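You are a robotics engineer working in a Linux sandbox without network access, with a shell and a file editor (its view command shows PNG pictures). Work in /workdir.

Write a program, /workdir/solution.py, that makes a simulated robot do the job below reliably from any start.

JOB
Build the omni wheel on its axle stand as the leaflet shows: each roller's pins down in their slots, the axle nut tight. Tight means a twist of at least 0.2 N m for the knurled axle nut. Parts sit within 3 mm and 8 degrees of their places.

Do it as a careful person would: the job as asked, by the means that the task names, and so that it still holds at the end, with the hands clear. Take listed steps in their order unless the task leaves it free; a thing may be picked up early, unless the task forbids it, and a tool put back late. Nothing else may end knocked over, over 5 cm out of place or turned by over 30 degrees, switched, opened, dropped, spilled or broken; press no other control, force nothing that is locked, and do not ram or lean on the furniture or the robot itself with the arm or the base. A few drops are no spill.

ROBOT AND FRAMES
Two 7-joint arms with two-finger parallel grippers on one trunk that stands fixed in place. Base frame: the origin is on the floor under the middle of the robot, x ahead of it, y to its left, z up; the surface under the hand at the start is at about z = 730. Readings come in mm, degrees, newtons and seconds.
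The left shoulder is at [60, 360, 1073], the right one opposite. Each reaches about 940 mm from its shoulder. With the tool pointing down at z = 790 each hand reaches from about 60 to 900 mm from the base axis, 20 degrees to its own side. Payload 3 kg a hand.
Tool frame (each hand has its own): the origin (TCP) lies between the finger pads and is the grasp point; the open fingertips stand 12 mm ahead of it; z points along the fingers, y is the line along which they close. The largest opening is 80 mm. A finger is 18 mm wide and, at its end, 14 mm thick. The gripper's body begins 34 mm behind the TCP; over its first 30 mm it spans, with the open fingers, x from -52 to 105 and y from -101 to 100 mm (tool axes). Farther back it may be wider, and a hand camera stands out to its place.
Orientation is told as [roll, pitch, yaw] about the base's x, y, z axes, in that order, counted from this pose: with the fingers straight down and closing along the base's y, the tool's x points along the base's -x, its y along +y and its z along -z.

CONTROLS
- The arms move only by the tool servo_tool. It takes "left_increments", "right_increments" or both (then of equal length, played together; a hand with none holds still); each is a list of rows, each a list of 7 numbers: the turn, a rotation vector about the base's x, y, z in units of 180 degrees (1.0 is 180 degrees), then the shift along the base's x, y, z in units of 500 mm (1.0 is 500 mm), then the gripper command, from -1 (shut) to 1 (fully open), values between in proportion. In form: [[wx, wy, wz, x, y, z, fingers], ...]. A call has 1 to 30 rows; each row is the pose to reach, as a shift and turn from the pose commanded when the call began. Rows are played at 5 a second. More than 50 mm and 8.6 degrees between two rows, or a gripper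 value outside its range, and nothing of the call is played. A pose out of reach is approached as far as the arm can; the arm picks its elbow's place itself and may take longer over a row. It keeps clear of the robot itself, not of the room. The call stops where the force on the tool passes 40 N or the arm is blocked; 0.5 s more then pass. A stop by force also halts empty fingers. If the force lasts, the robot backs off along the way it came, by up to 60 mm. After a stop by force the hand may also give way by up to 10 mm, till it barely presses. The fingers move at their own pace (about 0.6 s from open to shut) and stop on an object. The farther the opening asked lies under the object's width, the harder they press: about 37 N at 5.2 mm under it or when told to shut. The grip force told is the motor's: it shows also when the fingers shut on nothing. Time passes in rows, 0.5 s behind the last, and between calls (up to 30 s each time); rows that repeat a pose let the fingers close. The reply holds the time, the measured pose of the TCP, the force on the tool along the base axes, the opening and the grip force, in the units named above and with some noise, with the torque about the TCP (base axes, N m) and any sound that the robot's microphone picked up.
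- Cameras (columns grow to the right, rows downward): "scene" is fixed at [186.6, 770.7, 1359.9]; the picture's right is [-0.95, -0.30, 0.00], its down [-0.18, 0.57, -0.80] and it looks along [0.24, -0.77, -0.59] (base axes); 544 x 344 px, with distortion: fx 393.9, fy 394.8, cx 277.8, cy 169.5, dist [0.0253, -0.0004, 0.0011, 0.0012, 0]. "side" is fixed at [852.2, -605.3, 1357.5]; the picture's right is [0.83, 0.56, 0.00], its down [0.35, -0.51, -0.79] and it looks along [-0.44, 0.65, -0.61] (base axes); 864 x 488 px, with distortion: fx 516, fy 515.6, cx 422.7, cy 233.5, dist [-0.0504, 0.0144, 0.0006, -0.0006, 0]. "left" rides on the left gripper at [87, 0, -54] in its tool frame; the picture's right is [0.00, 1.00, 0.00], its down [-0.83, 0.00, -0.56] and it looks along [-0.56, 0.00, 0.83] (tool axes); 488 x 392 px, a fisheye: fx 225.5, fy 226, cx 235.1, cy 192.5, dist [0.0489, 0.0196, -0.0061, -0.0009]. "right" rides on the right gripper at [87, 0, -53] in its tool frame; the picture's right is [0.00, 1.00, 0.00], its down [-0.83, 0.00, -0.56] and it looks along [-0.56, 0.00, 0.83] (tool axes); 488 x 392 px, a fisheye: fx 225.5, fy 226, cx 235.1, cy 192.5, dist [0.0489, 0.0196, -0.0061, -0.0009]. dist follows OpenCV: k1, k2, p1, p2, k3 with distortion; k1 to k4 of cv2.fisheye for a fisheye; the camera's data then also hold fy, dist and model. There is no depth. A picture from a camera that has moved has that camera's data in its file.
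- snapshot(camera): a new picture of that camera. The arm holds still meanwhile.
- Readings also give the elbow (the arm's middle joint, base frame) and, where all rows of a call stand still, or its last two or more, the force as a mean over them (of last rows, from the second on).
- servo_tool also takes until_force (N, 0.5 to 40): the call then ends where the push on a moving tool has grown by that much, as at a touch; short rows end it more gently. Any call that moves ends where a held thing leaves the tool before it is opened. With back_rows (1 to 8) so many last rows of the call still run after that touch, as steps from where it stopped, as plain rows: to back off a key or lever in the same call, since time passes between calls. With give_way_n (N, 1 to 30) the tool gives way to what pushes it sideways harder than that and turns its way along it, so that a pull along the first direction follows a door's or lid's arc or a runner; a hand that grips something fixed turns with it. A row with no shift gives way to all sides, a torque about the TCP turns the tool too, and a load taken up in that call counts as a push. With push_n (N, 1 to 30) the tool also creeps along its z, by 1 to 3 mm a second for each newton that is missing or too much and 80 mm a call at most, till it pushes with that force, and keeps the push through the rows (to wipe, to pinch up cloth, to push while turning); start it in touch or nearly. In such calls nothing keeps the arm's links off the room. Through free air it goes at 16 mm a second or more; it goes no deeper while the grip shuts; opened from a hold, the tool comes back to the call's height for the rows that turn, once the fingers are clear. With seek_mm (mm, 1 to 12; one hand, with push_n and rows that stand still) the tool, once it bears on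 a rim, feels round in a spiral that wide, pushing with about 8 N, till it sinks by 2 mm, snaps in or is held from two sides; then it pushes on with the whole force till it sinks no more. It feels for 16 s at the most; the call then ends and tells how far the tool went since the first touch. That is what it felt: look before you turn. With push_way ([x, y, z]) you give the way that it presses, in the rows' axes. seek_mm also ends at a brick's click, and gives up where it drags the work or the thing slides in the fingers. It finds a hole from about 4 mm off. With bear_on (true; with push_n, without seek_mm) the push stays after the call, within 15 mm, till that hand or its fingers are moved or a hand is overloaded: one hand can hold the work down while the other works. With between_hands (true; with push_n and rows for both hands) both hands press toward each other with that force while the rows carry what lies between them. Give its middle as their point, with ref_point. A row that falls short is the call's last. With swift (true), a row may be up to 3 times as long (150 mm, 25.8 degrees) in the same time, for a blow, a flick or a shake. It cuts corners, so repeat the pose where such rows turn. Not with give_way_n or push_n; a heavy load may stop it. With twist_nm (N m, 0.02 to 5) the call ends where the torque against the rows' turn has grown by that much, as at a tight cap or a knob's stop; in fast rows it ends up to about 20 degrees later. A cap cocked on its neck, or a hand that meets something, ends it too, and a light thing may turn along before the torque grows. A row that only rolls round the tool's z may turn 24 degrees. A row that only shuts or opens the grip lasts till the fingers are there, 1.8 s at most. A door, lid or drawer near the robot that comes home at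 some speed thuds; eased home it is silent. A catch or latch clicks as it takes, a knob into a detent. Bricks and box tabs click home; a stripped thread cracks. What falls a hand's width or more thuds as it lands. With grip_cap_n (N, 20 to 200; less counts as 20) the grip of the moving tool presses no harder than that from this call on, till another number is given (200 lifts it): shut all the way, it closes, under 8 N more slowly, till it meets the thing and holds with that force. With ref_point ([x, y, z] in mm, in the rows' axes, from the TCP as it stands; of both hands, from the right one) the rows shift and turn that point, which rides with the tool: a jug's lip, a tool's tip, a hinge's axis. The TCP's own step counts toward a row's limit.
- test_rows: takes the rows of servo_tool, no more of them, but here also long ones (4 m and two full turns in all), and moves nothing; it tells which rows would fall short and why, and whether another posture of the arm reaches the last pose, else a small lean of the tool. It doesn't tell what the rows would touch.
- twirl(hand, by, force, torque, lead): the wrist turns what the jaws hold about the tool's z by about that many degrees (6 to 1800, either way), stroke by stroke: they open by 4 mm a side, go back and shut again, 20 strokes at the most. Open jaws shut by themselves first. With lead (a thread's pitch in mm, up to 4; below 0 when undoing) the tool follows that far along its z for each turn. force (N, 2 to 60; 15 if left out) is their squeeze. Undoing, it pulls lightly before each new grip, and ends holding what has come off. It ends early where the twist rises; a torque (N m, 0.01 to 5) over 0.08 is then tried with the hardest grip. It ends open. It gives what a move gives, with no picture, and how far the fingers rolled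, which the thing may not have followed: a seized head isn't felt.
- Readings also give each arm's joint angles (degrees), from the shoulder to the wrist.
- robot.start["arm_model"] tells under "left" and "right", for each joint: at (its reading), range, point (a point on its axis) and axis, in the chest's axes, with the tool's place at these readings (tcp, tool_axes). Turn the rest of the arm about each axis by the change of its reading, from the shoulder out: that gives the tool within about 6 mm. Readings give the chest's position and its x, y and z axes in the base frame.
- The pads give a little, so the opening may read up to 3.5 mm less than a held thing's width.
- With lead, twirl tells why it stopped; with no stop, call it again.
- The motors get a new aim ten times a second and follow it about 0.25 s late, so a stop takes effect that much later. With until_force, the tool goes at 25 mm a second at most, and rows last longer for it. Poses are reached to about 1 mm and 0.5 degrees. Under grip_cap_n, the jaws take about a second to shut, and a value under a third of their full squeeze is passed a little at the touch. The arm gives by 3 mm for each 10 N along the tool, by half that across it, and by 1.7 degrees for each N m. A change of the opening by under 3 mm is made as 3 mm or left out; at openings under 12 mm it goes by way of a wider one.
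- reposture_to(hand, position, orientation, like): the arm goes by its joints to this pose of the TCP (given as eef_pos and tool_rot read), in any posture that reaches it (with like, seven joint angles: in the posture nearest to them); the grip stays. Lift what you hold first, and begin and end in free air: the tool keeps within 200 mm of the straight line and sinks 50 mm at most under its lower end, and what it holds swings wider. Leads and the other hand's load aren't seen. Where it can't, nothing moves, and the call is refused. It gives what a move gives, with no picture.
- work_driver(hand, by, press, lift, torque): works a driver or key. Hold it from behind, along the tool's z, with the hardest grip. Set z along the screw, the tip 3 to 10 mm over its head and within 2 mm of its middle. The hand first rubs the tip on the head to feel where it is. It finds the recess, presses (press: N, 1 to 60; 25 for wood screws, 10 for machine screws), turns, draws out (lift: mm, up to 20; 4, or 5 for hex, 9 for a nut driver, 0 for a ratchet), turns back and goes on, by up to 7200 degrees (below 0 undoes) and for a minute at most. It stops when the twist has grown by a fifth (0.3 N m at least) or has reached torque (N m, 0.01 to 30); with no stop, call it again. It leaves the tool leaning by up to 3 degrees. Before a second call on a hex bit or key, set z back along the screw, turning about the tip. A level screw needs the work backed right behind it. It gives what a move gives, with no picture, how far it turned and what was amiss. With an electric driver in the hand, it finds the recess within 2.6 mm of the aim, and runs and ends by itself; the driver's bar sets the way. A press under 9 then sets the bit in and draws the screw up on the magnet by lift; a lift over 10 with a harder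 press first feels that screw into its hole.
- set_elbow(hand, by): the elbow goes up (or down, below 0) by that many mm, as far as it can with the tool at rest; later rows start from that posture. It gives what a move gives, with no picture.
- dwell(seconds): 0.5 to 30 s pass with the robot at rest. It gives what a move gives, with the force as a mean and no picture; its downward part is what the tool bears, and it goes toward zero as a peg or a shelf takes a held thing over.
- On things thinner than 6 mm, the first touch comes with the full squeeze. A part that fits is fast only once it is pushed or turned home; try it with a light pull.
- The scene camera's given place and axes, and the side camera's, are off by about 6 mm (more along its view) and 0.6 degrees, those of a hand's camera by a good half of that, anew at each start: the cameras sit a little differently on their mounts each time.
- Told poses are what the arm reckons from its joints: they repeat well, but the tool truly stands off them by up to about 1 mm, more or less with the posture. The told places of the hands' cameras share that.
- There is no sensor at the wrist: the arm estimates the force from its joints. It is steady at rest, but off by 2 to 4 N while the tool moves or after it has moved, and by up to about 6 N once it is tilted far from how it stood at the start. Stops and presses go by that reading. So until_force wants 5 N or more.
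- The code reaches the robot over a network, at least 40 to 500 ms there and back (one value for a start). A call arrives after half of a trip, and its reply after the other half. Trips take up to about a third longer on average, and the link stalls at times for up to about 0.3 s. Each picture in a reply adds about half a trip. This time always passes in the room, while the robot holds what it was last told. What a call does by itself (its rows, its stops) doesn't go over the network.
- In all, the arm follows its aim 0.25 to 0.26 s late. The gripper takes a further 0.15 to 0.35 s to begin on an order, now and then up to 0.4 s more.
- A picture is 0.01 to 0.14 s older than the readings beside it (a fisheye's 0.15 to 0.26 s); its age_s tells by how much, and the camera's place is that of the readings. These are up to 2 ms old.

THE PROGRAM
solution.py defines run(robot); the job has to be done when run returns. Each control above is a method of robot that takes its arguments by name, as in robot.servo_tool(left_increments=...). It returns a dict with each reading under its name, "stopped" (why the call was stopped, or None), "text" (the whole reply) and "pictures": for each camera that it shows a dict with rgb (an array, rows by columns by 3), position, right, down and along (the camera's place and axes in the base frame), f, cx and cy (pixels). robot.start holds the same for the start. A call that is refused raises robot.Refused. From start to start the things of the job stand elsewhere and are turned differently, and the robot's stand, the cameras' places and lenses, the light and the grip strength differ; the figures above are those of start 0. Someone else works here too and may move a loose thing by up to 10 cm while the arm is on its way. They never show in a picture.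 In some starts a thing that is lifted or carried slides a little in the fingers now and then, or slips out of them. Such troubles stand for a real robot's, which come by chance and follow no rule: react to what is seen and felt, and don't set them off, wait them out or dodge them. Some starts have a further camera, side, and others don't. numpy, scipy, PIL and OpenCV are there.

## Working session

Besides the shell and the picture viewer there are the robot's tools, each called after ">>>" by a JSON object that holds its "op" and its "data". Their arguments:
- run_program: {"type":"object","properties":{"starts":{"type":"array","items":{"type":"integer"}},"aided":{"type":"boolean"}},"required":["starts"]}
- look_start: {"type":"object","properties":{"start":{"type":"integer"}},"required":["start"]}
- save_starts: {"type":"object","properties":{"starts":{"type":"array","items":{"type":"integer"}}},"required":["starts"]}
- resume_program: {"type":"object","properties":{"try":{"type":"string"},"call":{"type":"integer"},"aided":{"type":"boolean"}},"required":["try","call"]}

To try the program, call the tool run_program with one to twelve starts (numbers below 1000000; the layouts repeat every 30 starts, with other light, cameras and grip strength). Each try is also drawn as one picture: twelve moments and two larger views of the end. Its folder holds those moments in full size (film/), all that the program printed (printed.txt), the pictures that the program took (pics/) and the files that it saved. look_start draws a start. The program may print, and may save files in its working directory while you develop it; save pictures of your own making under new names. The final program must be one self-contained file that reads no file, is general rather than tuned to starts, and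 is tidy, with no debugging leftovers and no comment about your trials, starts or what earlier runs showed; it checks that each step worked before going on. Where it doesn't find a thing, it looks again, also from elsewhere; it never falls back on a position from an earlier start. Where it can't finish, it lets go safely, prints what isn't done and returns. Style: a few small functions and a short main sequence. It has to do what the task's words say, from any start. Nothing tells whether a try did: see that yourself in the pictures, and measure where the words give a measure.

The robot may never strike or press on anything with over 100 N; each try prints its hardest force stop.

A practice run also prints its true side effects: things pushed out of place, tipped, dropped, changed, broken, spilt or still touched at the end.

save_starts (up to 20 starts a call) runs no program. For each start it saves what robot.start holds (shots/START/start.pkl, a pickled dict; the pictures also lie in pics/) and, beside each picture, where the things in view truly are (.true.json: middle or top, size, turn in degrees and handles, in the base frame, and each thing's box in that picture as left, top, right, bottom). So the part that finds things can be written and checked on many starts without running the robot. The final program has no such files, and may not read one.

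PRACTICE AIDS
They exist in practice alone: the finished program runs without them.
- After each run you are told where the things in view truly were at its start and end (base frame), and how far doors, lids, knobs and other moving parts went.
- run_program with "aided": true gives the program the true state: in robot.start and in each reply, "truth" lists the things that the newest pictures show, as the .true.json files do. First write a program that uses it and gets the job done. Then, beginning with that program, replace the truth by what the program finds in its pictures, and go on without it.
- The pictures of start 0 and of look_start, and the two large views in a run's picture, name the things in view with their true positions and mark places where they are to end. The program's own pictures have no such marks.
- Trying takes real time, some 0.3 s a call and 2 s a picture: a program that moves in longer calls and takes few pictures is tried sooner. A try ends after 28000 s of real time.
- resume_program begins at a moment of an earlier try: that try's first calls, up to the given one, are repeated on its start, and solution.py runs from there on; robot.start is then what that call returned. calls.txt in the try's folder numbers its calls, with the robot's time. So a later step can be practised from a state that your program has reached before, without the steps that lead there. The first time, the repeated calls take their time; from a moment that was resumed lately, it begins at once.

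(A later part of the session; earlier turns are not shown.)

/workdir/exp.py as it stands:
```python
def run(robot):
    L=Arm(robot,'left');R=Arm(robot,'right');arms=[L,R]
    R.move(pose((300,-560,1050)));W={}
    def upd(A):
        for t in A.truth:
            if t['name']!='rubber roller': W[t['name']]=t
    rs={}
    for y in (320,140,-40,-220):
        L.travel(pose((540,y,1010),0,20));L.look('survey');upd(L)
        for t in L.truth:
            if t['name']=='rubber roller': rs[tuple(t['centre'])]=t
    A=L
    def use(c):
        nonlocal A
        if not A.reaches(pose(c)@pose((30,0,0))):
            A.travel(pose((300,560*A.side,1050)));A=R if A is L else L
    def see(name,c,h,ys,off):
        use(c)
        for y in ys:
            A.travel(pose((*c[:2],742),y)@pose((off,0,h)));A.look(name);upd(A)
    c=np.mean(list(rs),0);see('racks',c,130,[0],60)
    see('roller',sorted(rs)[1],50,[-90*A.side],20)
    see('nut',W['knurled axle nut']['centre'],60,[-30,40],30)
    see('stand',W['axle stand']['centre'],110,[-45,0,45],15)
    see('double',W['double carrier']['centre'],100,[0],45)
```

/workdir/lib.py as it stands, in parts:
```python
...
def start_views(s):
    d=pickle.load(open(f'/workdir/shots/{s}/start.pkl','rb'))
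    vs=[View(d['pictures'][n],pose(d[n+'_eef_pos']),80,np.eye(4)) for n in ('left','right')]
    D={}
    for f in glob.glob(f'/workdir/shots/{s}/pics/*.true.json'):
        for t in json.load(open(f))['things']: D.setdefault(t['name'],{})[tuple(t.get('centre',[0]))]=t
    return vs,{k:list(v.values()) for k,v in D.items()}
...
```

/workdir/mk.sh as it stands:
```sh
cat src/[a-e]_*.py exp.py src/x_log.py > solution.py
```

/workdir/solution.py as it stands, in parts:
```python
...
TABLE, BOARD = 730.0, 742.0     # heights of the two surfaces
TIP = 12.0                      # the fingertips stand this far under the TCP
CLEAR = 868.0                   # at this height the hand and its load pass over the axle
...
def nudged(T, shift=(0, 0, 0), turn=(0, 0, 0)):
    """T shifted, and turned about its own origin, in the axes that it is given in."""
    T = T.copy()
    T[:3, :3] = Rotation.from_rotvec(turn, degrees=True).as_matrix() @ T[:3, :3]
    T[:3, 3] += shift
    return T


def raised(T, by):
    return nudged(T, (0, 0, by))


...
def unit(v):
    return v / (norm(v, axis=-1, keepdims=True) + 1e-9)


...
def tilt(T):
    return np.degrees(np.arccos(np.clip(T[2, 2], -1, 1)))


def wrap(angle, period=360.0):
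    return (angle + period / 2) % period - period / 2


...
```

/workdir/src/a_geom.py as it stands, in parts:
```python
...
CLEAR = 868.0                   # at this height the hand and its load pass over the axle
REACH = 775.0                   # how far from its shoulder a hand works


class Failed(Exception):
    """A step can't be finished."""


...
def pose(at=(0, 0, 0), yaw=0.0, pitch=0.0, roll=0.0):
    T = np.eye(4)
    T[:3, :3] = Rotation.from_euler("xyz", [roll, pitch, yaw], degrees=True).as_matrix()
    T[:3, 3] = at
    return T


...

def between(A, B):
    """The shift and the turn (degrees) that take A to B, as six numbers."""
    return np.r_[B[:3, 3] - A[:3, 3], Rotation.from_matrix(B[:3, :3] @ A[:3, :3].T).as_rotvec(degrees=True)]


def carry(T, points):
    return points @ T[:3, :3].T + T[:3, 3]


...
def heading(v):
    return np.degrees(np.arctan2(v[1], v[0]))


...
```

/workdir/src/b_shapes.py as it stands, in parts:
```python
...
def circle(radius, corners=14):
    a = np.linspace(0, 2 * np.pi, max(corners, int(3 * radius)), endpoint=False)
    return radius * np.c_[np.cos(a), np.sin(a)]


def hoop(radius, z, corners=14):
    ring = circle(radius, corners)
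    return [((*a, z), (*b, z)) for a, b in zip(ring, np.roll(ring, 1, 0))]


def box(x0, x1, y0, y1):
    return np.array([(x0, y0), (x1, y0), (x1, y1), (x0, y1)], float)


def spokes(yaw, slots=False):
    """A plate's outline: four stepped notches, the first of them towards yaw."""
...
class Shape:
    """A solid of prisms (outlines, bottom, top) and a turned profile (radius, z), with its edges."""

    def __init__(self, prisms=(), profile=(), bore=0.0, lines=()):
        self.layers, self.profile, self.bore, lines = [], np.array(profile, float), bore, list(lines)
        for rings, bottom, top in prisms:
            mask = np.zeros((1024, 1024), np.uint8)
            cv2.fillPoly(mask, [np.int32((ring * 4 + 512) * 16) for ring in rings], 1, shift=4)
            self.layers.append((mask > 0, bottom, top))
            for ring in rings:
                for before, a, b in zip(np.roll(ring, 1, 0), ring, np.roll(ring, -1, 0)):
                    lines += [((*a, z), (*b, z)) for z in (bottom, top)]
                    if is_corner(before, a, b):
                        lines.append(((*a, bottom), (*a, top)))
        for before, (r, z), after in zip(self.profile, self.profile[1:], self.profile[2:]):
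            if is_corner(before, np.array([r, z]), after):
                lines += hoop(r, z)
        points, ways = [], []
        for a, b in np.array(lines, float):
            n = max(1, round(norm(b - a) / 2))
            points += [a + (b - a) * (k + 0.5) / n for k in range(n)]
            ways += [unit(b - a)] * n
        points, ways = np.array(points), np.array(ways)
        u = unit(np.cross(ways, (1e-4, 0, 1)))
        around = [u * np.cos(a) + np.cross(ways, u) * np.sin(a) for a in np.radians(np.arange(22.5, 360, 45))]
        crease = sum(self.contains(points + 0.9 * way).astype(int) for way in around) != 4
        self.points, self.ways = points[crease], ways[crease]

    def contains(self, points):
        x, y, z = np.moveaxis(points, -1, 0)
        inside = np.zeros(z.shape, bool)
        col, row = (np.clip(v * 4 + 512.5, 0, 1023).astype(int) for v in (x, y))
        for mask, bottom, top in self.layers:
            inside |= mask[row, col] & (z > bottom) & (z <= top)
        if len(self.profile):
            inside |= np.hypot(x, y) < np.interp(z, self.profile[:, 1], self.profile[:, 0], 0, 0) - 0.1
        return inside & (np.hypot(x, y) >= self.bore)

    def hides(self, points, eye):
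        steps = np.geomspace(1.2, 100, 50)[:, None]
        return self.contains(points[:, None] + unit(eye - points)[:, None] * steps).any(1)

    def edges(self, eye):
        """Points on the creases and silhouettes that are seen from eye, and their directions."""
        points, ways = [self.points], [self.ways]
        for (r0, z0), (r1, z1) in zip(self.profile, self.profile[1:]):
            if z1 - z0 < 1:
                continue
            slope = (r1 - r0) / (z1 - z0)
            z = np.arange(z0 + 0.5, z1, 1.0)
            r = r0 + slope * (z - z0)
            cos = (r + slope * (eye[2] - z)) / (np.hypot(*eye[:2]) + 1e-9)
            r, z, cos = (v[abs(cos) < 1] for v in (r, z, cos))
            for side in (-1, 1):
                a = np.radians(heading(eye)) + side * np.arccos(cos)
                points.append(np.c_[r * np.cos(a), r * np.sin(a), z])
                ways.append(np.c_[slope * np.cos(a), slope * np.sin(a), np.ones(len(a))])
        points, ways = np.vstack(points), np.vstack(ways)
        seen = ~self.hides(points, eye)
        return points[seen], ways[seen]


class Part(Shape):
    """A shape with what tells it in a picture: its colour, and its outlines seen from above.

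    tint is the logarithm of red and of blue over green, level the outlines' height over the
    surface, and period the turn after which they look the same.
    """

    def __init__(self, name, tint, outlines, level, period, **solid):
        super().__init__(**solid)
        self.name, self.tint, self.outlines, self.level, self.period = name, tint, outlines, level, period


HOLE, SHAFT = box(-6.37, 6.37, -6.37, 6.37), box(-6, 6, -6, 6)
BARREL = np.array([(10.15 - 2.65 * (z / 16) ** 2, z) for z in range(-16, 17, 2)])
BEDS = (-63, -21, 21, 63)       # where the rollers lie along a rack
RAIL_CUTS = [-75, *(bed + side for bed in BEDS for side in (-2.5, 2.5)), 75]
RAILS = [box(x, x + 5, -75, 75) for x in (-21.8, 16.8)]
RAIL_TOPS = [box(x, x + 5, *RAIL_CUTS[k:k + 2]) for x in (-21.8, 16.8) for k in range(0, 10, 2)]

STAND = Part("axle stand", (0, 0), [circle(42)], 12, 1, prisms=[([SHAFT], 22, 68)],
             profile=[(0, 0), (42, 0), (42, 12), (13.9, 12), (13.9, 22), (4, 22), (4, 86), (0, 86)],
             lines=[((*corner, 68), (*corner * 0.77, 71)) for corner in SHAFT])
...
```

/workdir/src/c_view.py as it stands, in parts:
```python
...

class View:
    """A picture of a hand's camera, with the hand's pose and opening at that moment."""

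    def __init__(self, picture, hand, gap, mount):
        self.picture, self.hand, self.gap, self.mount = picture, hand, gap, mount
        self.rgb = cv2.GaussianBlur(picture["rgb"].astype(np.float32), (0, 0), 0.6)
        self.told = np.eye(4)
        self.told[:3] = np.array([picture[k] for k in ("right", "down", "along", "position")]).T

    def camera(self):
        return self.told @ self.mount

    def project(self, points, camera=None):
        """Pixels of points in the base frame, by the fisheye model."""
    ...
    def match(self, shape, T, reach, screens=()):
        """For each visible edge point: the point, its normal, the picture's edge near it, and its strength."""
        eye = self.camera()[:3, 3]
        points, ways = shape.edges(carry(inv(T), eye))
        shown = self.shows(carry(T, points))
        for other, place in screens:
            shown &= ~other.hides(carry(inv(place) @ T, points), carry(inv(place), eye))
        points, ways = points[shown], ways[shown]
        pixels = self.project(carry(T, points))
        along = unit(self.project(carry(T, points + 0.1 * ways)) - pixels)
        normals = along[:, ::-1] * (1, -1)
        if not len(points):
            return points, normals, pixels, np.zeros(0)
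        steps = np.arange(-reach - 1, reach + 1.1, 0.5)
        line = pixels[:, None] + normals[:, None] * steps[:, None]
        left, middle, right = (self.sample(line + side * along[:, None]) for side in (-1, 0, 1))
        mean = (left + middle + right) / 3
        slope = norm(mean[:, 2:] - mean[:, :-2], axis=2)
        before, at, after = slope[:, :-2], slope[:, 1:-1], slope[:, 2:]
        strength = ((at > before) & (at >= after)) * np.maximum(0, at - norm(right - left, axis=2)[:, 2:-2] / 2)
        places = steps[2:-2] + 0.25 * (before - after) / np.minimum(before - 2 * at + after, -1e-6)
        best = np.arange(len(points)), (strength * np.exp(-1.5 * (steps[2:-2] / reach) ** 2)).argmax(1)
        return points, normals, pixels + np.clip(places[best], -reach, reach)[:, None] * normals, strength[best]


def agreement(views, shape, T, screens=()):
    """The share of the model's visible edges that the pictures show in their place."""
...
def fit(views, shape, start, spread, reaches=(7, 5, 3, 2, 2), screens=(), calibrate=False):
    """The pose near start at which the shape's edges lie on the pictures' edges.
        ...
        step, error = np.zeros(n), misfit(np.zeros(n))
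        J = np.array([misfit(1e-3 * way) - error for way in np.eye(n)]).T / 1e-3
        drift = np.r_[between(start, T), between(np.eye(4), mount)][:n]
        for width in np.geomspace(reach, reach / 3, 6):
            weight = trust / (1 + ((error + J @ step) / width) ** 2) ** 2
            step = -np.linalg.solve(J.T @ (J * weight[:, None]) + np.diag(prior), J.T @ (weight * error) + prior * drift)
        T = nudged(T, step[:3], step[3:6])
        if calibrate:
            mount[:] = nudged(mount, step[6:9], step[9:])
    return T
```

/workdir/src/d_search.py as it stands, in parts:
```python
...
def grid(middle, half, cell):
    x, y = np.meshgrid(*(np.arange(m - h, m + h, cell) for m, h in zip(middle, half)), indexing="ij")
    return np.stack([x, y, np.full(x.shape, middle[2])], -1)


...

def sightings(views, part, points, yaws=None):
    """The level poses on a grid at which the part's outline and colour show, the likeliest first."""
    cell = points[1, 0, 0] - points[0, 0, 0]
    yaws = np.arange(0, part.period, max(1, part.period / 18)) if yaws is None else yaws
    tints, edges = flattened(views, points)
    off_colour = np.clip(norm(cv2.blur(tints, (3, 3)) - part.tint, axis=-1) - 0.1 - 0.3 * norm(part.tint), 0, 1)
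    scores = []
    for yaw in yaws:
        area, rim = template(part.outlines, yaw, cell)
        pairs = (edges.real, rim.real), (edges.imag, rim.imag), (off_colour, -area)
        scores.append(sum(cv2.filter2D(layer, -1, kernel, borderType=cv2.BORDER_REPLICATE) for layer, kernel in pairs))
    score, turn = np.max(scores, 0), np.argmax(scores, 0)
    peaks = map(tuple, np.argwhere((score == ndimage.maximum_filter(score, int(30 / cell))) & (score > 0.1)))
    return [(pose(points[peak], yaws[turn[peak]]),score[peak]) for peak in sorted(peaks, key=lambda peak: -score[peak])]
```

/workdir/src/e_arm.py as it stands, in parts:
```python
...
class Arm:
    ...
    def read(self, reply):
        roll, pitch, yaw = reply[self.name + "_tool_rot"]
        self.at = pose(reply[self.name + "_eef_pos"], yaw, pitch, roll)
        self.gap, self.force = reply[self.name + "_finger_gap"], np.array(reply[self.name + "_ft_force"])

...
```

```bash
cd /workdir && cp -r src old/src1 && python3 - <<'E'
import re
p='src/a_geom.py';s=open(p).read()
s=s.replace('''REACH = 775.0                   # how far from its shoulder a hand works


class Failed(Exception):
    """A step can't be finished."""
''','''NEAR, FAR = 260.0, 775.0        # between these distances from its shoulder a hand works
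LEANS = (-30, 50)               # how far a hand can pitch just over the table
OPEN = 39.0                     # the opening that goes round any part and fits into the wheel
LEAD, THREAD = 1.25, 8.3        # the nut's way down in one turn, and in all


class Mishap(Exception):
    """Something didn't go as planned; the step may be tried again."""


class Failed(Exception):
    """A step can't be finished."""
''')
s=s.replace('''def between(A, B):''','''def backed(T, by):
    """T shifted along its own z."""
    return T @ pose((0, 0, by))


def between(A, B):''')
s=s.replace('''def carry(T, points):''','''def apart(A, B):
    return norm(A[:2, 3] - B[:2, 3])


def carry(T, points):''')
open(p,'w').write(s)

p='src/b_shapes.py';s=open(p).read()
s=s.replace('''    """A solid of prisms (outlines, bottom, top) and a turned profile (radius, z), with its edges."""

    def __init__(self, prisms=(), profile=(), bore=0.0, lines=()):
        self.layers, self.profile, self.bore, lines = [], np.array(profile, float), bore, list(lines)
''','''    """A solid of prisms (outlines, bottom, top) and a turned profile (radius, z), with its edges.

    A lying shape has the profile's axis along its y.
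    """

    def __init__(self, prisms=(), profile=(), bore=0.0, lines=(), lying=False):
        self.layers, self.profile, self.bore, lines = [], np.array(profile, float), bore, list(lines)
        self.axes = [0, 2, 1] if lying else [0, 1, 2]
''')
s=s.replace("for a, b in np.array(lines, float):","for a, b in np.array(lines, float)[..., self.axes]:")
s=s.replace("x, y, z = np.moveaxis(points, -1, 0)","x, y, z = (points[..., k] for k in self.axes)")
s=s.replace('''    def hides(self, points, eye):''','''    def lowest(self, T):
        cloud = np.mgrid[-50:51, -50:51, -11.25:23].reshape(3, -1).T
        return carry(T, cloud[self.contains(cloud)])[:, 2].min() - 0.5

    def hides(self, points, eye):''')
s=s.replace("points, ways = [self.points], [self.ways]\n","points, ways, e = [self.points], [self.ways], eye[self.axes]\n")
s=s.replace("cos = (r + slope * (eye[2] - z)) / (np.hypot(*eye[:2]) + 1e-9)","cos = (r + slope * (e[2] - z)) / (np.hypot(*e[:2]) + 1e-9)")
s=s.replace("np.radians(heading(eye))","np.radians(heading(e))")
s=s.replace("r * np.sin(a), z])","r * np.sin(a), z][:, self.axes])").replace("np.ones(len(a))])","np.ones(len(a))][:, self.axes])")
i=s.index('class Part(Shape)');j=s.index('HOLE, SHAFT')
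s=s[:i]+'''class Part(Shape):
    """A shape with what is needed to find it, keep clear of it and take it.

    tint: the logarithm of its red and of its blue over its green
    outlines, level: what it looks like from above, and how high over the surface
    period: the turn after which it is the same
    bulk: half sides, rounding and top of the room that it takes
    grip: the hand's pose when it holds the part for mounting
    rest: the height of its origin over the surface
    """

    def __init__(self, name, tint, outlines, level, period, bulk, grip=None, rest=0.0, **solid):
        super().__init__(**solid)
        self.name, self.tint, self.outlines, self.level = name, tint, outlines, level
        self.period, self.bulk, self.grip, self.rest = period, bulk, grip, rest
        self.turns = [pose(yaw=yaw) for yaw in range(0, 360, period)]


'''+s[j:]
i=s.index('STAND = Part')
s=s[:i]+'''STAND = Part("axle stand", (0, 0), [circle(42)], 12, 90, (0, 0, 9, 86), prisms=[([SHAFT], 22, 68)],
             profile=[(0, 0), (42, 0), (42, 12), (13.9, 12), (13.9, 22), (4, 22), (4, 86), (0, 86)],
             lines=[((*corner, 68), (*corner * 0.77, 71)) for corner in SHAFT])
CARRIER = Part("roller carrier", (-0.8, 0), [spokes(0), HOLE], 13.9, 90, (0, 0, 49, 14), pose((0, 0, 16.9)),
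               prisms=[([spokes(0), HOLE], 0, 8.7), ([spokes(0, True), HOLE], 8.7, 13.9)])
DOUBLE = Part("double carrier", (0, -0.04), [spokes(45), HOLE], 20.8, 90, (0, 0, 49, 21), pose((0, 0, 22.8), 45),
              prisms=[([spokes(0), HOLE], 0, 6.9), ([spokes(45), HOLE], 6.9, 15.6),
                      ([spokes(45, True), HOLE], 15.6, 20.8)])
COVER = Part("cover", (0.18, -1.0), [spokes(45), HOLE], 6.8, 90, (0, 0, 49, 16), pose((0, 0, 20.3), 45),
             prisms=[([spokes(45), HOLE], 0, 6.8), ([circle(14), HOLE], 6.8, 15.8)])
NUT = Part("axle nut", (1.0, -0.15), [circle(12.7)], 8, 15, (0, 0, 13, 12), pose((0, 0, 10)), 7.5,
           profile=[(0, -7.5), (8, -7.5), (8, -2.5), (12.7, -2.5), (12.7, 7.5), (0, 7.5)],
           bore=4.2, lines=hoop(4.2, -7.5, 40) + hoop(4.2, 7.5, 40))
ROLLER = Part("roller", (0, 0), [np.vstack([BARREL, -BARREL])], 10.1, 180, (0, 8, 10, 10), pose((0, 0, 15.9)), 10.1,
              profile=[(0, -21.5), (1.9, -21.5), (1.9, -16), *BARREL, (1.9, 16), (1.9, 21.5), (0, 21.5)], lying=True)
RACK = Part("roller rack", (0.12, -0.2), RAIL_TOPS, 14, 180, (22, 75, 0, 1),
            prisms=[(RAILS, 0, 9), (RAIL_TOPS, 9, 14)])
MAT = Part("project board", (-0.2, 0.25), [box(-160, 160, -320, 320)], 0, 180, (150, 310, 10, 0),
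           lines=hoop(1, 0))


def rollers(height, yaw):
    return [(ROLLER, pose(yaw=yaw + 90 * k) @ pose((39.5, 0, height))) for k in range(4)]


# The leaflet's steps: each part with its seat in the stand's frame.
STEPS = [(CARRIER, pose((0, 0, 22))), *rollers(32.7, 0), (DOUBLE, pose((0, 0, 35.9))), *rollers(53.5, 45),
         (COVER, pose((0, 0, 56.7))), (NUT, pose((0, 0, 80)))]


'''
open(p,'w').write(s)

p='src/c_view.py';s=open(p).read()
s=s.replace('''with the hand's pose and opening at that moment."""

    def __init__(self, picture, hand, gap, mount):
        self.picture, self.hand, self.gap, self.mount = picture, hand, gap, mount
''','''with the hand's pose, opening and load at that moment."""

    def __init__(self, picture, hand, gap, mount, load=()):
        self.picture, self.hand, self.gap, self.mount, self.load = picture, hand, gap, mount, load
''')
s=s.replace("for other, place in screens:","for other, place in [*screens, *(held for held in self.load if held[0] is not shape)]:")
open(p,'w').write(s)
E
cat t5.py; echo; cat t6.py; python3 - <<'E'
import sys;sys.path.insert(0,'/workdir')
from lib import *
for s in range(30):
    vs,W=start_views(s)
    b=W.get('blue project board')
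    if b: print(s,[(n[:9],int(t['centre'][0]-b[0]['centre'][0]),int(t['centre'][1]-b[0]['centre'][1])) for n in ('red plug','servo horn pack','boxed gyro board','brown mailer right inner wall') for t in W.get(n,[])],end='; ')
E
```

```text
from lib import *
from mont import mont
ims=[]
for s in SET[:9]+[32]:
    vs=[v for v in load(f'019_start{s}') if v.tag=='nut'];W=truths(vs)['knurled axle nut'][0]
    for v in vs:
        p=v.project(np.array(W['centre']));im=cv2.getRectSubPix(v.picture['rgb'],(72,72),tuple(map(float,p)))
        im=cv2.resize(im[...,::-1],None,fx=2.7,fy=2.7,interpolation=cv2.INTER_CUBIC);cv2.putText(im,f"{s} t{W['tilt']}",(4,14),0,.5,(0,255,255),1);ims.append(im)
mont(ims,'v/a.jpg',10)

from lib import *
from mont import mont
FLAT=(6,6,1.5,.7,.7,10);FREE=(6,6,6,15,15,15)
ims=[];data=[]
for s in (38,41,42,44,45,48,49,54,32,39):
    vs=load(f'019_start{s}')
    st=[v for v in vs if v.tag=='stand'];W=truths(st[-1:])['axle stand'][0]
    fit(st,STAND,pose((*W['centre'][:2],742),W['yaw']),FLAT,(9,7,5,3,2,2),calibrate=True)
    v=[v for v in vs if v.tag=='roller'];r=np.array(sorted(t['centre'] for t in truths(vs)['rubber roller']))[:4]
    c=sightings(v,RACK,grid((*r.mean(0)[:2],756),(60,120),1.5),np.arange(-6,7,2.));T=raised(c[0][0],-14)
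    T=fit(v,RACK,T,(6,6,5,2,2,10),(7,5,3,2,2));data.append((v,T))
    ims.append(draw(v[0],[(RACK,T)]+[(ROLLER,T@pose((0,b,11),0,90)) for b in BEDS],T[:3,3]+(0,0,14),(130,260),3))
mont(ims[:5],'v/a.jpg',5)
def rack(inner,outer,end,slot,depth):
    cuts=[-end,*(b+s for b in BEDS for s in (-slot,slot)),end];xs=((-outer,-inner),(inner,outer))
    return Shape([([box(*x,-end,end) for x in xs],0,14-depth),([box(*x,*cuts[k:k+2]) for x in xs for k in range(0,10,2)],14-depth,14)])
p=[16.8,22.3,74,2.4,5]
def sc(p):
    R=rack(*p);return np.mean([agreement(v,R,fit(v,R,T,(6,6,5,2,2,10),(3,2),S_),S_) for v,T in data for S_ in [[(ROLLER,T@pose((0,b,11),0,90)) for b in BEDS]]])
for it in range(2):
  for i in range(5):
    ds=np.array([-.6,-.3,0,.3,.6])*(2 if i in(2,4) else 1)/(1+it);r=[sc([x+d*(j==i) for j,x in enumerate(p)]) for d in ds];p[i]+=ds[np.argmax(r)];print(i,np.round(r,3),np.round(p,2))
0 []; 1 [('servo hor', 26, 461)]; 3 [('servo hor', 37, 481)]; 4 [('servo hor', 49, 522)]; 5 []; 6 [('servo hor', 46, 444)]; 7 []; 8 [('servo hor', 18, 487)]; 9 [('servo hor', 30, 488), ('boxed gyr', 110, 553)]; 10 [('servo hor', 45, 469)]; 11 []; 12 [('servo hor', 54, 500)]; 13 [('servo hor', 51, 455)]; 14 []; 15 []; 16 []; 17 [('servo hor', 35, 448)]; 18 []; 19 [('red plug', 143, -749)]; 20 [('servo hor', 43, 430)]; 21 [('servo hor', 39, 431)]; 22 [('servo hor', 40, 417)]; 23 [('servo hor', 43, 521)]; 24 [('servo hor', 52, 450)]; 25 [('servo hor', 52, 467)]; 26 [('servo hor', 36, 442)]; 27 []; 28 [('red plug', 157, -659)]; 29 [('servo hor', 46, 405), ('brown mai', -27, 501)]; 
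```

```bash
cd /workdir && python3 - <<'E'
p='src/d_search.py';s=open(p).read()
s=s.replace("yaws = np.arange(0, part.period, max(1, part.period / 18)) if yaws is None else yaws","yaws = np.arange(0, part.period, 5) if yaws is None else yaws")
s=s.replace("""    return [(pose(points[peak], yaws[turn[peak]]),score[peak]) for peak in sorted(peaks, key=lambda peak: -score[peak])]
""","""    peaks = sorted(peaks, key=lambda peak: -score[peak])
    return [raised(pose(points[peak], yaws[turn[peak]]), part.rest - part.level) for peak in peaks]
""")
s=s.replace('''def sightings(views, part, points, yaws=None):
    """The level poses on a grid at which the part's outline and colour show, the likeliest first."""
    cell = points[1, 0, 0] - points[0, 0, 0]
''','''def sightings(views, part, near, half, cell, yaws=None):
    """The level poses round near at which the part's outline and colour show, the likeliest first."""
    points = grid(raised(near, part.level - part.rest)[:3, 3], half, cell)
''')
s+='''def best_fit(views, part, guess, screens=()):
    """The part's pose near guess, however it lies, and how well the pictures bear it out."""
    seen = (sightings(views, part, guess, (45, 45), 1.5) + [guess])[0]
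    ray = sum(unit(view.camera()[:3, 3] - seen[:3, 3]) for view in views)
    ways = {STAND: [(yaw, 0) for yaw in range(0, 90, 15)],
            NUT: [(0, 0), (0, 180), *((yaw, pitch) for yaw in range(0, 360, 45) for pitch in (40, 90, 140))]}
    starts = [nudged(seen, -depth * ray / ray[2]) @ pose((0, 0, 0), *way)
              for way in ways.get(part, [(0, 0)]) for depth in (0, 9)]
    fits = [fit(views, part, start, LOOSE, (9, 7, 5, 3, 2, 2), screens) for start in (guess, *starts)]
    return max(((T, agreement(views, part, T, screens)) for T in fits), key=lambda pair: pair[1])


'''
open(p,'w').write(s)
p='src/c_view.py';s=open(p).read()
s=s.replace('''class View:''','''# How far a fit may shift and turn a thing.
FLAT, NEARBY, LOOSE = (6, 6, 1, 0.5, 0.5, 6), (3, 3, 3, 3, 3, 3), (6, 6, 6, 25, 25, 25)


class View:''')
s=s.replace("""            mount[:] = nudged(mount, step[6:9], step[9:])
    return T
""","""            mount[:] = nudged(mount, step[6:9], step[9:])
    return T @ pose(pitch=heading(T[2, ::-2])) if shape.lying else T
""")
open(p,'w').write(s)
p='src/b_shapes.py';s=open(p).read()
s=s.replace("self.axes = [0, 2, 1] if lying else [0, 1, 2]","self.lying, self.axes = lying, [0, 2, 1] if lying else [0, 1, 2]")
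open(p,'w').write(s)
E
cat > src/e_arm.py <<'E'
# ---------------------------------------------------------------- the arms

class Arm:
    """One arm: aim is its commanded pose, at its measured one, and load lies at grip in the hand."""

    def __init__(self, robot, name):
        self.robot, self.name, self.side = robot, name, 1 if name == "left" else -1
        self.mount, self.load, self.grip = np.eye(4), None, None
        self.read(robot.start)
        self.aim, self.opening = self.at, OPEN

    def read(self, reply):
        roll, pitch, yaw = reply[self.name + "_tool_rot"]
        self.at = pose(reply[self.name + "_eef_pos"], yaw, pitch, roll)
        self.gap = reply[self.name + "_finger_gap"]
        if self.load:
            self.load.T = self.at @ self.grip

    def outward(self, T):
        """From the shoulder to the wrist, seen from above."""
        return T[:2, 3] + 200 * T[:2, 2] - (60, 360 * self.side)

    def ease(self, T):
        """How far a pose lies within the arm's range."""
        return min(norm(self.outward(T)) - NEAR, FAR - norm(self.outward(T)))

    def mid_yaw(self, T):
        return heading(self.outward(T)) - 45 * self.side

    def angles(self, T):
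        """Yaw, pitch and roll, the yaw counted as the wrist can turn."""
        roll, pitch, yaw = Rotation.from_matrix(T[:3, :3]).as_euler("xyz", degrees=True)
        return np.array([self.mid_yaw(T) + wrap(yaw - self.mid_yaw(T)), pitch, roll])

    def wound(self, T):
        """How far the wrist is turned from its middle."""
        return self.angles(T)[0] - self.mid_yaw(T)

    def play(self, poses, **options):
        """Plays poses through the servo; tells why it was stopped."""
        for k in range(0, len(poses), 22):
            steps = [between(self.aim, T) for T in poses[k:k + 22]]
            rows = [np.r_[step[3:] / 180, step[:3] / 500, self.opening / 40 - 1].tolist() for step in steps]
            reply = self.robot.servo_tool(**{self.name + "_increments": rows}, **options)
            self.read(reply)
            self.aim = self.at if reply["stopped"] or "out of reach" in reply["text"] else poses[k:k + 22][-1]
            if self.load and self.gap < 8:
                self.load.T, self.load = pose((*self.at[:2, 3], BOARD + self.load.part.rest)), None
                raise Mishap("it slipped out of the fingers")
            if reply["stopped"]:
                return reply["stopped"]

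    def move(self, *goals, speed=180.0):
        """Goes straight from goal to goal at speed (mm/s)."""
        marks, poses = [np.r_[T[:3, 3], self.angles(T)] for T in (self.aim, *goals)], []
        for a, b in zip(marks, marks[1:]):
            n = int(max(norm((b - a)[:3]) * 5 / speed, abs(b - a)[3:].sum() / 8)) + 1
            poses += [pose(v[:3], *v[3:]) for v in np.linspace(a, b, n + 1)[1:]]
            poses.append(poses[-1])
        stopped = self.play(poses)
        if stopped:
            raise Mishap(stopped)

    def rise(self):
        self.move(raised(self.aim, max(0, CLEAR - self.aim[2, 3])), speed=80)

    def travel(self, T):
        """Goes up, across over everything on the board, and down to T."""
        start, end = (raised(P, max(0, CLEAR - P[2, 3])) for P in (self.aim, T))
        self.move(start, end, T, speed=100 if self.load else 180)

    def settle(self, T):
        """Goes to a pose nearby and works off what is left of the error."""
        self.move(T, speed=60)
        for _ in range(4):
            error = between(self.at, T)
            if norm(error[:3]) < 0.4 and norm(error[3:]) < 0.6:
                break
            self.move(nudged(self.aim, 0.7 * error[:3], 0.7 * error[3:]))
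        if norm(between(self.at, T)) > 3:
            raise Mishap("the hand can't get there")
        self.aim = T

    def lower(self, T):
        """Feels its way down to T in short steps; tells how far short of it the hand was held up."""
        start, way = self.aim, between(self.aim, T)
        for share in np.linspace(0, 1, int(norm(way[:3]) / 3.6) + 2)[1:]:
            self.move(nudged(start, share * way[:3], share * way[3:]), speed=20)
            if self.at[2, 3] - self.aim[2, 3] > 1.8:
                break
        return self.at[2, 3] - T[2, 3]

    def screw(self, by, step, **options):
        """Turns clockwise, step degrees a row, and follows the thread; tells whether it was stopped."""
        angles = np.linspace(0, by, int(by / step) + 2)[1:]
        return bool(self.play([self.aim @ pose((0, 0, -LEAD * a / 360), -a) for a in angles], **options))

    def fingers(self, opening):
        self.opening = opening
        if opening:
            self.load = None
        self.move(self.aim)

    def park(self):
        self.travel(pose((400, 600 * self.side, 1060)))

    def look(self):
        picture = self.robot.snapshot(camera=self.name)["pictures"][self.name]
        return View(picture, self.at, self.gap, self.mount, [(self.load.part, self.load.T)] if self.load else [])


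E
cat > src/f_bench.py <<'E'
# ---------------------------------------------------------------- what lies where

SWEEPS = [(0, 540, 1010), (1, 540, 1010), (0, 420, 940), (1, 420, 940)]     # arm, x and z of a row of looks
HAND = np.array([(x, side * y, z) for side in (-1, 1) for xs, ys, z in (
    ((-9, 9), (20, 34), -TIP), ((-9, 9), (42,), 10), (range(-32, 33, 8), range(5, 102, 8), 34),
    (range(-105, 53, 12), (0, 15, 30), 38.5)) for x in xs for y in ys], float)


class Thing:
    """A part and where it was last seen; it is sure while that is known closely."""

    def __init__(self, part, T, sure=False):
        self.part, self.T, self.sure = part, T, sure


class Bench:
    """The arms, the loose things, and the wheel as far as it is built."""

    def __init__(self, robot):
        self.arms = [Arm(robot, "left"), Arm(robot, "right")]
        self.arm, self.board, self.stand = self.arms[1], None, None
        self.things, self.built = [], [(STAND, pose())]

    def use(self, arm):
        """One arm works at a time; the other waits aside."""
        if arm is not self.arm and not self.arm.load:
            self.arm.park()
            self.arm = arm
        return self.arm

    def use_at(self, T):
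        return self.use(max(self.arms, key=lambda arm: min(arm.ease(pose(T[:3, 3])), 40) + (arm is self.arm)))

    def wheel(self):
        return [(part, self.stand.T @ seat) for part, seat in self.built]

    def top(self):
        """The uppermost plate, or the bare stand, and its seat."""
        return [step for step in self.built if step[0] is not ROLLER][-1]

    def others(self, thing):
        """Everything but thing, as parts and poses."""
        loose = [(other.part, other.T) for other in self.things if other not in (thing, self.stand, self.arm.load)]
        return loose + (self.wheel() if self.stand not in (None, thing) else [])

    def room(self, points, thing=None):
        """How far the points stay from everything but thing; a gap above a thing counts tenfold."""
        gaps = [10 * (points[:, 2].min() - TABLE)]
        for part, T in [(MAT, self.board), *self.others(thing)]:
            *half, rounding, top = part.bulk
            p = carry(inv(T), points)
            beside = norm(np.maximum(abs(p[:, :2]) - half, 0), axis=1) - rounding
            gaps.append(np.maximum(beside, 10 * (p[:, 2] - top)).min())
        return min(gaps)

    def cost(self, arm, H, thing=None):
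        """How awkward a hand pose is: cramped, far out, leaning or near the leaflet; infinite if barred."""
        points = carry(H, HAND)
        room = self.room(points, thing)
        if room < 2 or arm.ease(H) < 0 or abs(arm.wound(H)) > 145 or tilt(H) > LEANS[1] + 1:
            return np.inf
        return 0.03 * points[:, 0].max() + 0.1 * tilt(H) + 0.02 * abs(arm.wound(H)) - min(room, 20) - min(arm.ease(H), 40) / 3

    def sweep(self, arm, x, z):
        arm, views = self.use(self.arms[arm]), []
        for y in (320, 140, -40, -220):
            arm.travel(pose((x, y * arm.side, z), 0, 20))
            views.append(arm.look())
        return views

    def candidates(self, views, part, thing=None, height=0.0):
        """Where on and round the board the views show the part, leaving out what else is known."""
        yaws = heading(self.board[:, 0]) + np.arange(-1, 2) if part is RACK else None
        found = sightings(views, part, raised(self.board, part.rest + height), (230, 430), 2, yaws)
        return [T for T in found if all(apart(T, place) > 20 for other, place in self.others(thing) if other is not RACK)]

    def circle(self, T, yaws=(-30, 30, 90)):
        """Pictures of a place from several sides, from as near as there is room."""
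        arm = self.use_at(T)
        middle = pose(T[:3, 3], arm.mid_yaw(pose(T[:3, 3])))
        hands = [middle @ pose(yaw=yaw * arm.side) @ pose((25, 0, 55)) for yaw in yaws]
        if arm.load or apart(T, self.stand.T) < 170:
            hands = [raised(H, max(0, CLEAR - H[2, 3])) for H in hands]
        arm.travel(hands[0])
        views = [arm.look()]
        for H in hands[1:]:
            arm.move(H)
            views.append(arm.look())
        return views


def survey(bench):
    """Finds the board and the rough places of everything on it."""
    wanted = [CARRIER, COVER, DOUBLE, NUT, STAND, RACK, RACK]
    for sweep in SWEEPS:
        views = bench.sweep(*sweep)
        boards = sightings(views, MAT, pose((500, 50, BOARD)), (330, 540), 3, np.arange(-10, 11))
        bench.things = []
        for bench.board in boards[:1]:
            for part in dict.fromkeys(wanted):
                bench.things += [Thing(part, T) for T in bench.candidates(views, part)[:wanted.count(part)]]
        if len(bench.things) == len(wanted):
            bench.stand = bench.things[wanted.index(STAND)]
            return
    raise Failed("not all parts are to be seen")


def calibrate(bench, arm):
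    """Learns how the camera sits on the hand from a flat thing seen from three sides."""
    flat = [thing for thing in bench.things if thing.part in (CARRIER, COVER, RACK)]
    for thing in sorted(flat, key=lambda thing: -min(arm.ease(thing.T), apart(thing.T, bench.stand.T) - 100)):
        bench.use(arm)
        views = bench.circle(thing.T, (-60, 20, 100))
        T = fit(views, thing.part, thing.T, FLAT, (12, 9, 7, 5, 3, 2, 2), calibrate=True)
        dbg('calibrate', arm.name, thing.part.name, S(T), between(pose(), arm.mount).round(2), [round(agreement([view], thing.part, T), 2) for view in views])
        if all(agreement([view], thing.part, T) > 0.55 for view in views):
            return
        arm.mount[:] = pose()
    raise Failed(f"the {arm.name} camera shows no part clearly")


def guesses(bench, thing, part, seat):
    """Where to look: first where the thing was, then wherever new sweeps show something like it."""
    yield thing.T @ seat
    for sweep in SWEEPS:
        yield from bench.candidates(bench.sweep(*sweep), part, thing, seat[2, 3])[:2]


def locate(bench, thing):
    """Measures a thing from close by; the stand is measured by the uppermost plate on it."""
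    part, seat = bench.top() if thing is bench.stand else (thing.part, pose())
    for guess in guesses(bench, thing, part, seat):
        views = bench.circle(guess)
        T, score = best_fit(views, part, guess)
        dbg('locate', part.name, views[0].n, S(T), round(score, 2), TR(part, T))
        if score > 0.5:
            thing.T, thing.sure = T @ inv(seat), True
            for surface in (BOARD, TABLE):
                flat = pose((*thing.T[:2, 3], surface + thing.part.rest), heading(thing.T[:, 0]))
                if abs(between(flat, thing.T)[2]) < 2.5 and tilt(T) < (8 if part.rest else 2.5):
                    thing.T = flat
            return
    raise Failed(f"the {thing.part.name} isn't to be found")


def count_rollers(bench):
    for rack in [thing for thing in bench.things if thing.part is RACK]:
        locate(bench, rack)
        bench.things += [Thing(ROLLER, rack.T @ pose((0, bed, 11), 90), True) for bed in BEDS]


E
cat > src/g_work.py <<'E'
# ---------------------------------------------------------------- handling

def lean(grip):
    """The hand's pitch that sets a part upright, as far as the table lets it, and what is then missing."""
    needed = -heading(grip[2::-2, 2])
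    return np.clip(needed, *LEANS), abs(needed - np.clip(needed, *LEANS))


def grips(thing):
    """Hand poses for taking a thing, each with the trouble of putting it down again for a better grip."""
    part, T = thing.part, thing.T
    options = [(T @ turn @ part.grip, 0) for turn in part.turns if tilt(T) < 20]
    if part is ROLLER:
        options += [(T @ turn @ pose((0, 0, 6), 90), 100) for turn in part.turns]
    if part is NUT:
        for turn in part.turns:
            for pitch in (LEANS[0], 0, 25, LEANS[1]):
                H = backed(pose(backed(T, 2.5)[:3, 3], heading(T[:, 2])) @ turn @ pose(pitch=pitch), 7)
                if abs(H[:3, 1] @ T[:3, 2]) < 0.15:
                    options.append((H, 100 + lean(inv(H) @ T)[1]))
    return options


def plan_pick(bench, thing, seat):
    """The best arm and hand pose for a thing, and whether it can go from there straight to its seat."""
    goal = pose((bench.stand.T @ seat)[:3, 3])
    options = [(arm, H, trouble + 50 * (arm.ease(goal) < 5)) for arm in bench.arms for H, trouble in grips(thing)]
    costs = [bench.cost(arm, H, thing) + trouble + 5 * (arm is not bench.arm) for arm, H, trouble in options]
    if np.isinf(min(costs, default=np.inf)):
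        raise Mishap("there is no room to take it")
    arm, H, trouble = options[np.argmin(costs)]
    dbg('plan', thing.part.name, arm.name, S(H), trouble, round(bench.room(carry(H, HAND), thing), 1))
    return bench.use(arm), H, trouble == 0


def pick(bench, thing, seat):
    """Takes a thing up; tells whether it can be mounted from this grip."""
    if not thing.sure:
        locate(bench, thing)
    part, thing.sure = thing.part, False
    arm, H, direct = plan_pick(bench, thing, seat)
    grip = inv(H) @ thing.T
    arm.opening = 28 if part is ROLLER and abs(grip[1, 1]) < 0.5 else OPEN
    arm.travel(backed(H, 18))
    view, screens = arm.look(), [other for other in bench.others(thing) if apart(other[1], H) < 90]
    seen = fit([view], part, thing.T, (3, 3, 0.1, 0.1, 0.1, 3), screens=screens)
    dbg(' pre', view.n, between(thing.T, seen).round(1), round(agreement([view], part, seen, screens), 2))
    if agreement([view], part, seen, screens) < 0.3:
        raise Mishap("it isn't where it was")
    thing.T = nudged(thing.T, *(between(thing.T, seen) * (1, 1, 0, 0, 0, 1)).reshape(2, 3))
    arm.settle(backed(thing.T @ inv(grip), 14))
    if arm.lower(thing.T @ inv(grip)) > 2.5:
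        raise Mishap("the fingers don't go down round it")
    arm.fingers(0)
    dbg(' gap', arm.gap, between(arm.aim, arm.at).round(1))
    arm.load, arm.grip = thing, grip
    arm.move(raised(arm.aim, 12), speed=30)
    return direct


def check_load(arm):
    """Measures how the load lies in the fingers; gives the picture."""
    view, part = arm.look(), arm.load.part
    T = fit([view], part, arm.load.T, NEARBY, (12, 8, 5, 3, 2, 2))
    dbg(' held', view.n, between(arm.grip, inv(arm.at) @ T).round(1), round(agreement([view], part, T), 2), arm.gap)
    if agreement([view], part, T) < 0.35:
        raise Mishap("it has shifted in the fingers")
    arm.grip, view.load = inv(arm.at) @ T, [(part, T)]
    return view


def set_aside(bench, seat):
    """Puts the load down, as upright as can be, on a free spot in reach of the arm that is to mount it."""
    arm, thing = bench.arm, bench.arm.load
    builder = max(bench.arms, key=lambda other: other.ease(bench.stand.T @ seat))
    spots = [bench.board @ pose((x, y, 0)) for x in range(-100, 101, 20) for y in range(-260, 261, 20)]
    spot = max(spots, key=lambda T: min(bench.room(raised(T, 0.5)[None, :3, 3], thing, False) - thing.part.bulk[2], 50, arm.ease(T),
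                                        builder.ease(T), apart(T, bench.stand.T) - 90) - apart(T, arm.at) / 100)
    hands = [pose(spot[:3, 3], yaw, lean(arm.grip)[0]) for yaw in range(0, 360, 15)]
    hands = [raised(H, BOARD + 1 - min(thing.part.lowest(H @ arm.grip), carry(H, HAND)[:, 2].min())) for H in hands]
    H = min(hands, key=lambda H: bench.cost(arm, raised(H, 2), thing))
    dbg('aside', S(H))
    arm.travel(raised(H, 14))
    arm.lower(H)
    arm.fingers(OPEN)
    arm.move(backed(arm.aim, 25), speed=50)


def line_up(bench, seat, height):
    """Brings the load over its seat, measuring both in one picture; gives the hand's pose at the seat."""
    arm, (top, level) = bench.arm, bench.top()
    view = check_load(arm)
    screens = [other for other in bench.wheel() if other[0] is not top]
    T = fit([view], top, bench.stand.T @ level, FLAT if top is not STAND else (*FLAT[:5], 0.1), screens=screens)
    dbg(' wheel', (between(inv(arm.at) @ bench.stand.T @ level, inv(arm.at) @ T)).round(1), round(agreement([view], top, T, screens), 2))
    if agreement([view], top, T, screens) < 0.4:
        bench.stand.sure = False
        raise Mishap("the stand isn't where it was")
    bench.stand.T = nudged(bench.stand.T, *(between(bench.stand.T @ level, T) * (1, 1, 0, 0, 0, 1)).reshape(2, 3))
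    return bench.stand.T @ seat @ inv(arm.grip)


def insert(bench, seat):
    """Lowers the load into its seat; where it is held up, tries again a little to the side."""
    arm, thing = bench.arm, bench.arm.load
    part = thing.part
    height = 14 if part is ROLLER else 90 - part.lowest(seat)
    seats = [seat @ turn for turn in part.turns]
    seat = min(seats, key=lambda seat: bench.cost(arm, raised(bench.stand.T @ seat @ inv(arm.grip), 100), thing))
    H = bench.stand.T @ seat @ inv(arm.grip)
    arm.travel(backed(H, CLEAR - H[2, 3]))
    H = line_up(bench, seat, height)
    for x, y, yaw in ((0, 0, 0), (0, 0.8, 4), (0, -0.8, -4), (1.5, 0, 8), (-1.5, 0, -8)):
        arm.move(backed(H, height), speed=60)
        H = line_up(bench, seat @ pose(yaw=yaw * (part is CARRIER)), height) @ pose((x, y, 0))
        arm.settle(backed(H, height))
        short = THREAD if part is NUT else 0 if part is ROLLER else max(0, 54 - (inv(bench.stand.T) @ H)[2, 3])
        left = arm.lower(backed(H, short - 0.5))
        dbg(' lower', round(left, 1), F())
        if left < 3:
            return
    raise Mishap("it doesn't go into its seat")


def tighten(bench):
    """Runs the nut down in long strokes, then turns it till it is tight."""
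    arm = bench.arm
    turned = 0
    for _ in range(14):
        arm.fingers(OPEN)
        arm.move(arm.aim @ pose(yaw=135 - arm.wound(arm.aim)))
        arm.fingers(0)
        stopped = arm.screw(270, 8, twist_nm=0.25)
        turned += 135 - arm.wound(arm.at)
        dbg(' stroke', stopped, round(turned), S(arm.at), arm.gap, F())
        if stopped:
            return
    raise Failed("the nut doesn't get tight")


def release(bench, seat):
    """Lets go, and checks that the part stays in its seat."""
    arm, part = bench.arm, bench.arm.load.part if bench.arm.load else NUT
    arm.fingers(OPEN - 1)
    arm.move(backed(arm.aim, 22), speed=50)
    view, goal = arm.look(), bench.stand.T @ seat
    T = fit([view], part, goal, NEARBY, screens=bench.wheel())
    dbg(' seated', view.n, between(goal, T).round(1), round(agreement([view], part, T, bench.wheel()), 2), TR(part, T))
    if agreement([view], part, T, bench.wheel()) < 0.3 or norm(between(goal, T)[:3]) > 3:
        raise Mishap("it doesn't sit in its seat")


def mount(bench, part, seat):
    """One step of the leaflet."""
    pieces = [thing for thing in bench.things if thing.part is part]
    thing = min(pieces, key=lambda piece: apart(piece.T, bench.stand.T))
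    for _ in range(8):
        try:
            if bench.arm.load:
                set_aside(bench, seat)
            if not bench.stand.sure:
                locate(bench, bench.stand)
            if pick(bench, thing, seat):
                insert(bench, seat)
                if part is NUT:
                    tighten(bench)
                release(bench, seat)
                bench.things.remove(thing)
                bench.built.append((part, seat))
                return
        except Mishap as why:
            print(f"{part.name}: {why}")
            bench.arm.rise()
    raise Failed(f"the {part.name} can't be mounted")


def run(robot):
    bench = Bench(robot)
    try:
        survey(bench)
        for arm in bench.arms:
            calibrate(bench, arm)
        count_rollers(bench)
        for part, seat in STEPS:
            mount(bench, part, seat)
        print("The wheel is built and its nut is tight.")
    except (Failed, Mishap) as why:
        print(f"Stopped: {why}. Not mounted:", ", ".join(part.name for part, _ in STEPS[len(bench.built) - 1:]))
    bench.arm.park()
E
python3 - <<'E'
p='/workdir/src/f_bench.py';s=open(p).read()
s=s.replace("def room(self, points, thing=None):","def room(self, points, thing=None, board=True):")
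s=s.replace("for part, T in [(MAT, self.board), *self.others(thing)]:","for part, T in [(MAT, self.board)] * board + self.others(thing):")
open(p,'w').write(s)
E
cat > src/x_log.py <<'E'



import pickle,sys,traceback
LOG=[];LAST={}
def S(T):
    e=Rotation.from_matrix(T[:3,:3]).as_euler('xyz',degrees=True)
    return f"[{T[0,3]:.1f} {T[1,3]:.1f} {T[2,3]:.1f} | r{e[0]:.1f} p{e[1]:.1f} y{e[2]:.1f}]"
def dbg(*a):
    LAST.setdefault('log',[]).append(f"{LAST.get('n',0)} "+' '.join(str(x) for x in a))
_print=print
def print(*a): dbg('!!',*a);_print(*a)
def F():
    r,n=LAST['reply'],LAST['name'];return f"F{r[n+'_ft_force']} Tz {r[n+'_torque'][2]} gf {r[n+'_grasp_force']} t {r['time_s']}"
def TR(part,T):
    c=[t for t in LAST.get('truth') or [] if t['name'].endswith(part.name) and 'centre' in t]
    if not c: return ''
    t=min(c,key=lambda t:norm(np.array(t['centre'])-T[:3,3]));return f"true {t['centre']} y{t['yaw']} t{t['tilt']}"
_read=Arm.read
def _r(self,reply):
    LAST.update(reply=reply,name=self.name,n=LAST.get('n',-2)+1);_read(self,reply)
    x=' '.join(l for l in reply['text'].split('\n') if not l.startswith(('left_','right_','time_s','chest')) and 'joints allow' not in l).strip()
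    if x: dbg('  TEXT',x[:200],S(self.at),self.gap)
Arm.read=_r
def _look(self):
    r=self.robot.snapshot(camera=self.name); LAST.update(truth=r.get('truth'),n=LAST['n']+1)
    load=[(self.load.part,self.load.T)] if self.load else []
    LOG.append(dict(tag=sys._getframe(1).f_code.co_name,pic=r['pictures'][self.name],hand=self.at,gap=self.gap,mount=self.mount,truth=LAST['truth'],load=[(p.name,T) for p,T in load],
        wheel=[(p.name,T) for p,T in LAST['bench'].wheel()] if LAST['bench'].stand else [],things=[(t.part.name,t.T) for t in LAST['bench'].things],call=LAST['n']))
    v=View(r["pictures"][self.name], self.at, self.gap, self.mount,load);v.n=len(LOG)-1
    return v
Arm.look=_look
_init=Bench.__init__
def _i(self,robot): _init(self,robot);LAST['bench']=self
Bench.__init__=_i
_run=run
def run(robot):
    try: _run(robot)
    except Exception: print(traceback.format_exc()[-700:])
    finally:
        pickle.dump(LOG,open('views.pkl','wb'));open('log.txt','w').write('\n'.join(LAST.get('log',[]))+'\n')
E
echo 'cat src/[a-w]_*.py src/x_log.py $1 > solution.py' > mk.sh; sh mk.sh; python3 -c "
exec(open('solution.py').read())
print(ROLLER.lowest(pose()),NUT.lowest(pose()),CARRIER.lowest(pose()),len(HAND), lean(pose(pitch=40)), S(pose(pitch=20,yaw=30)@pose(pitch=heading(pose(pitch=20,yaw=30)[2,::-2]))))"; df -h /workdir | tail -1
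```

```text
-9.75 -7.75 0.25 330 (np.float64(-30.0), np.float64(10.0)) [0.0 0.0 0.0 | r0.0 p20.0 y30.0]
/dev/vda        252G  2.1G   80G   3% /
```

```bash
cd /workdir && sed -i 's/heading(T\[2, ::-2\])/heading(T[2, 2::-2])/' src/c_view.py && sh mk.sh
```

```text
(no output)
```

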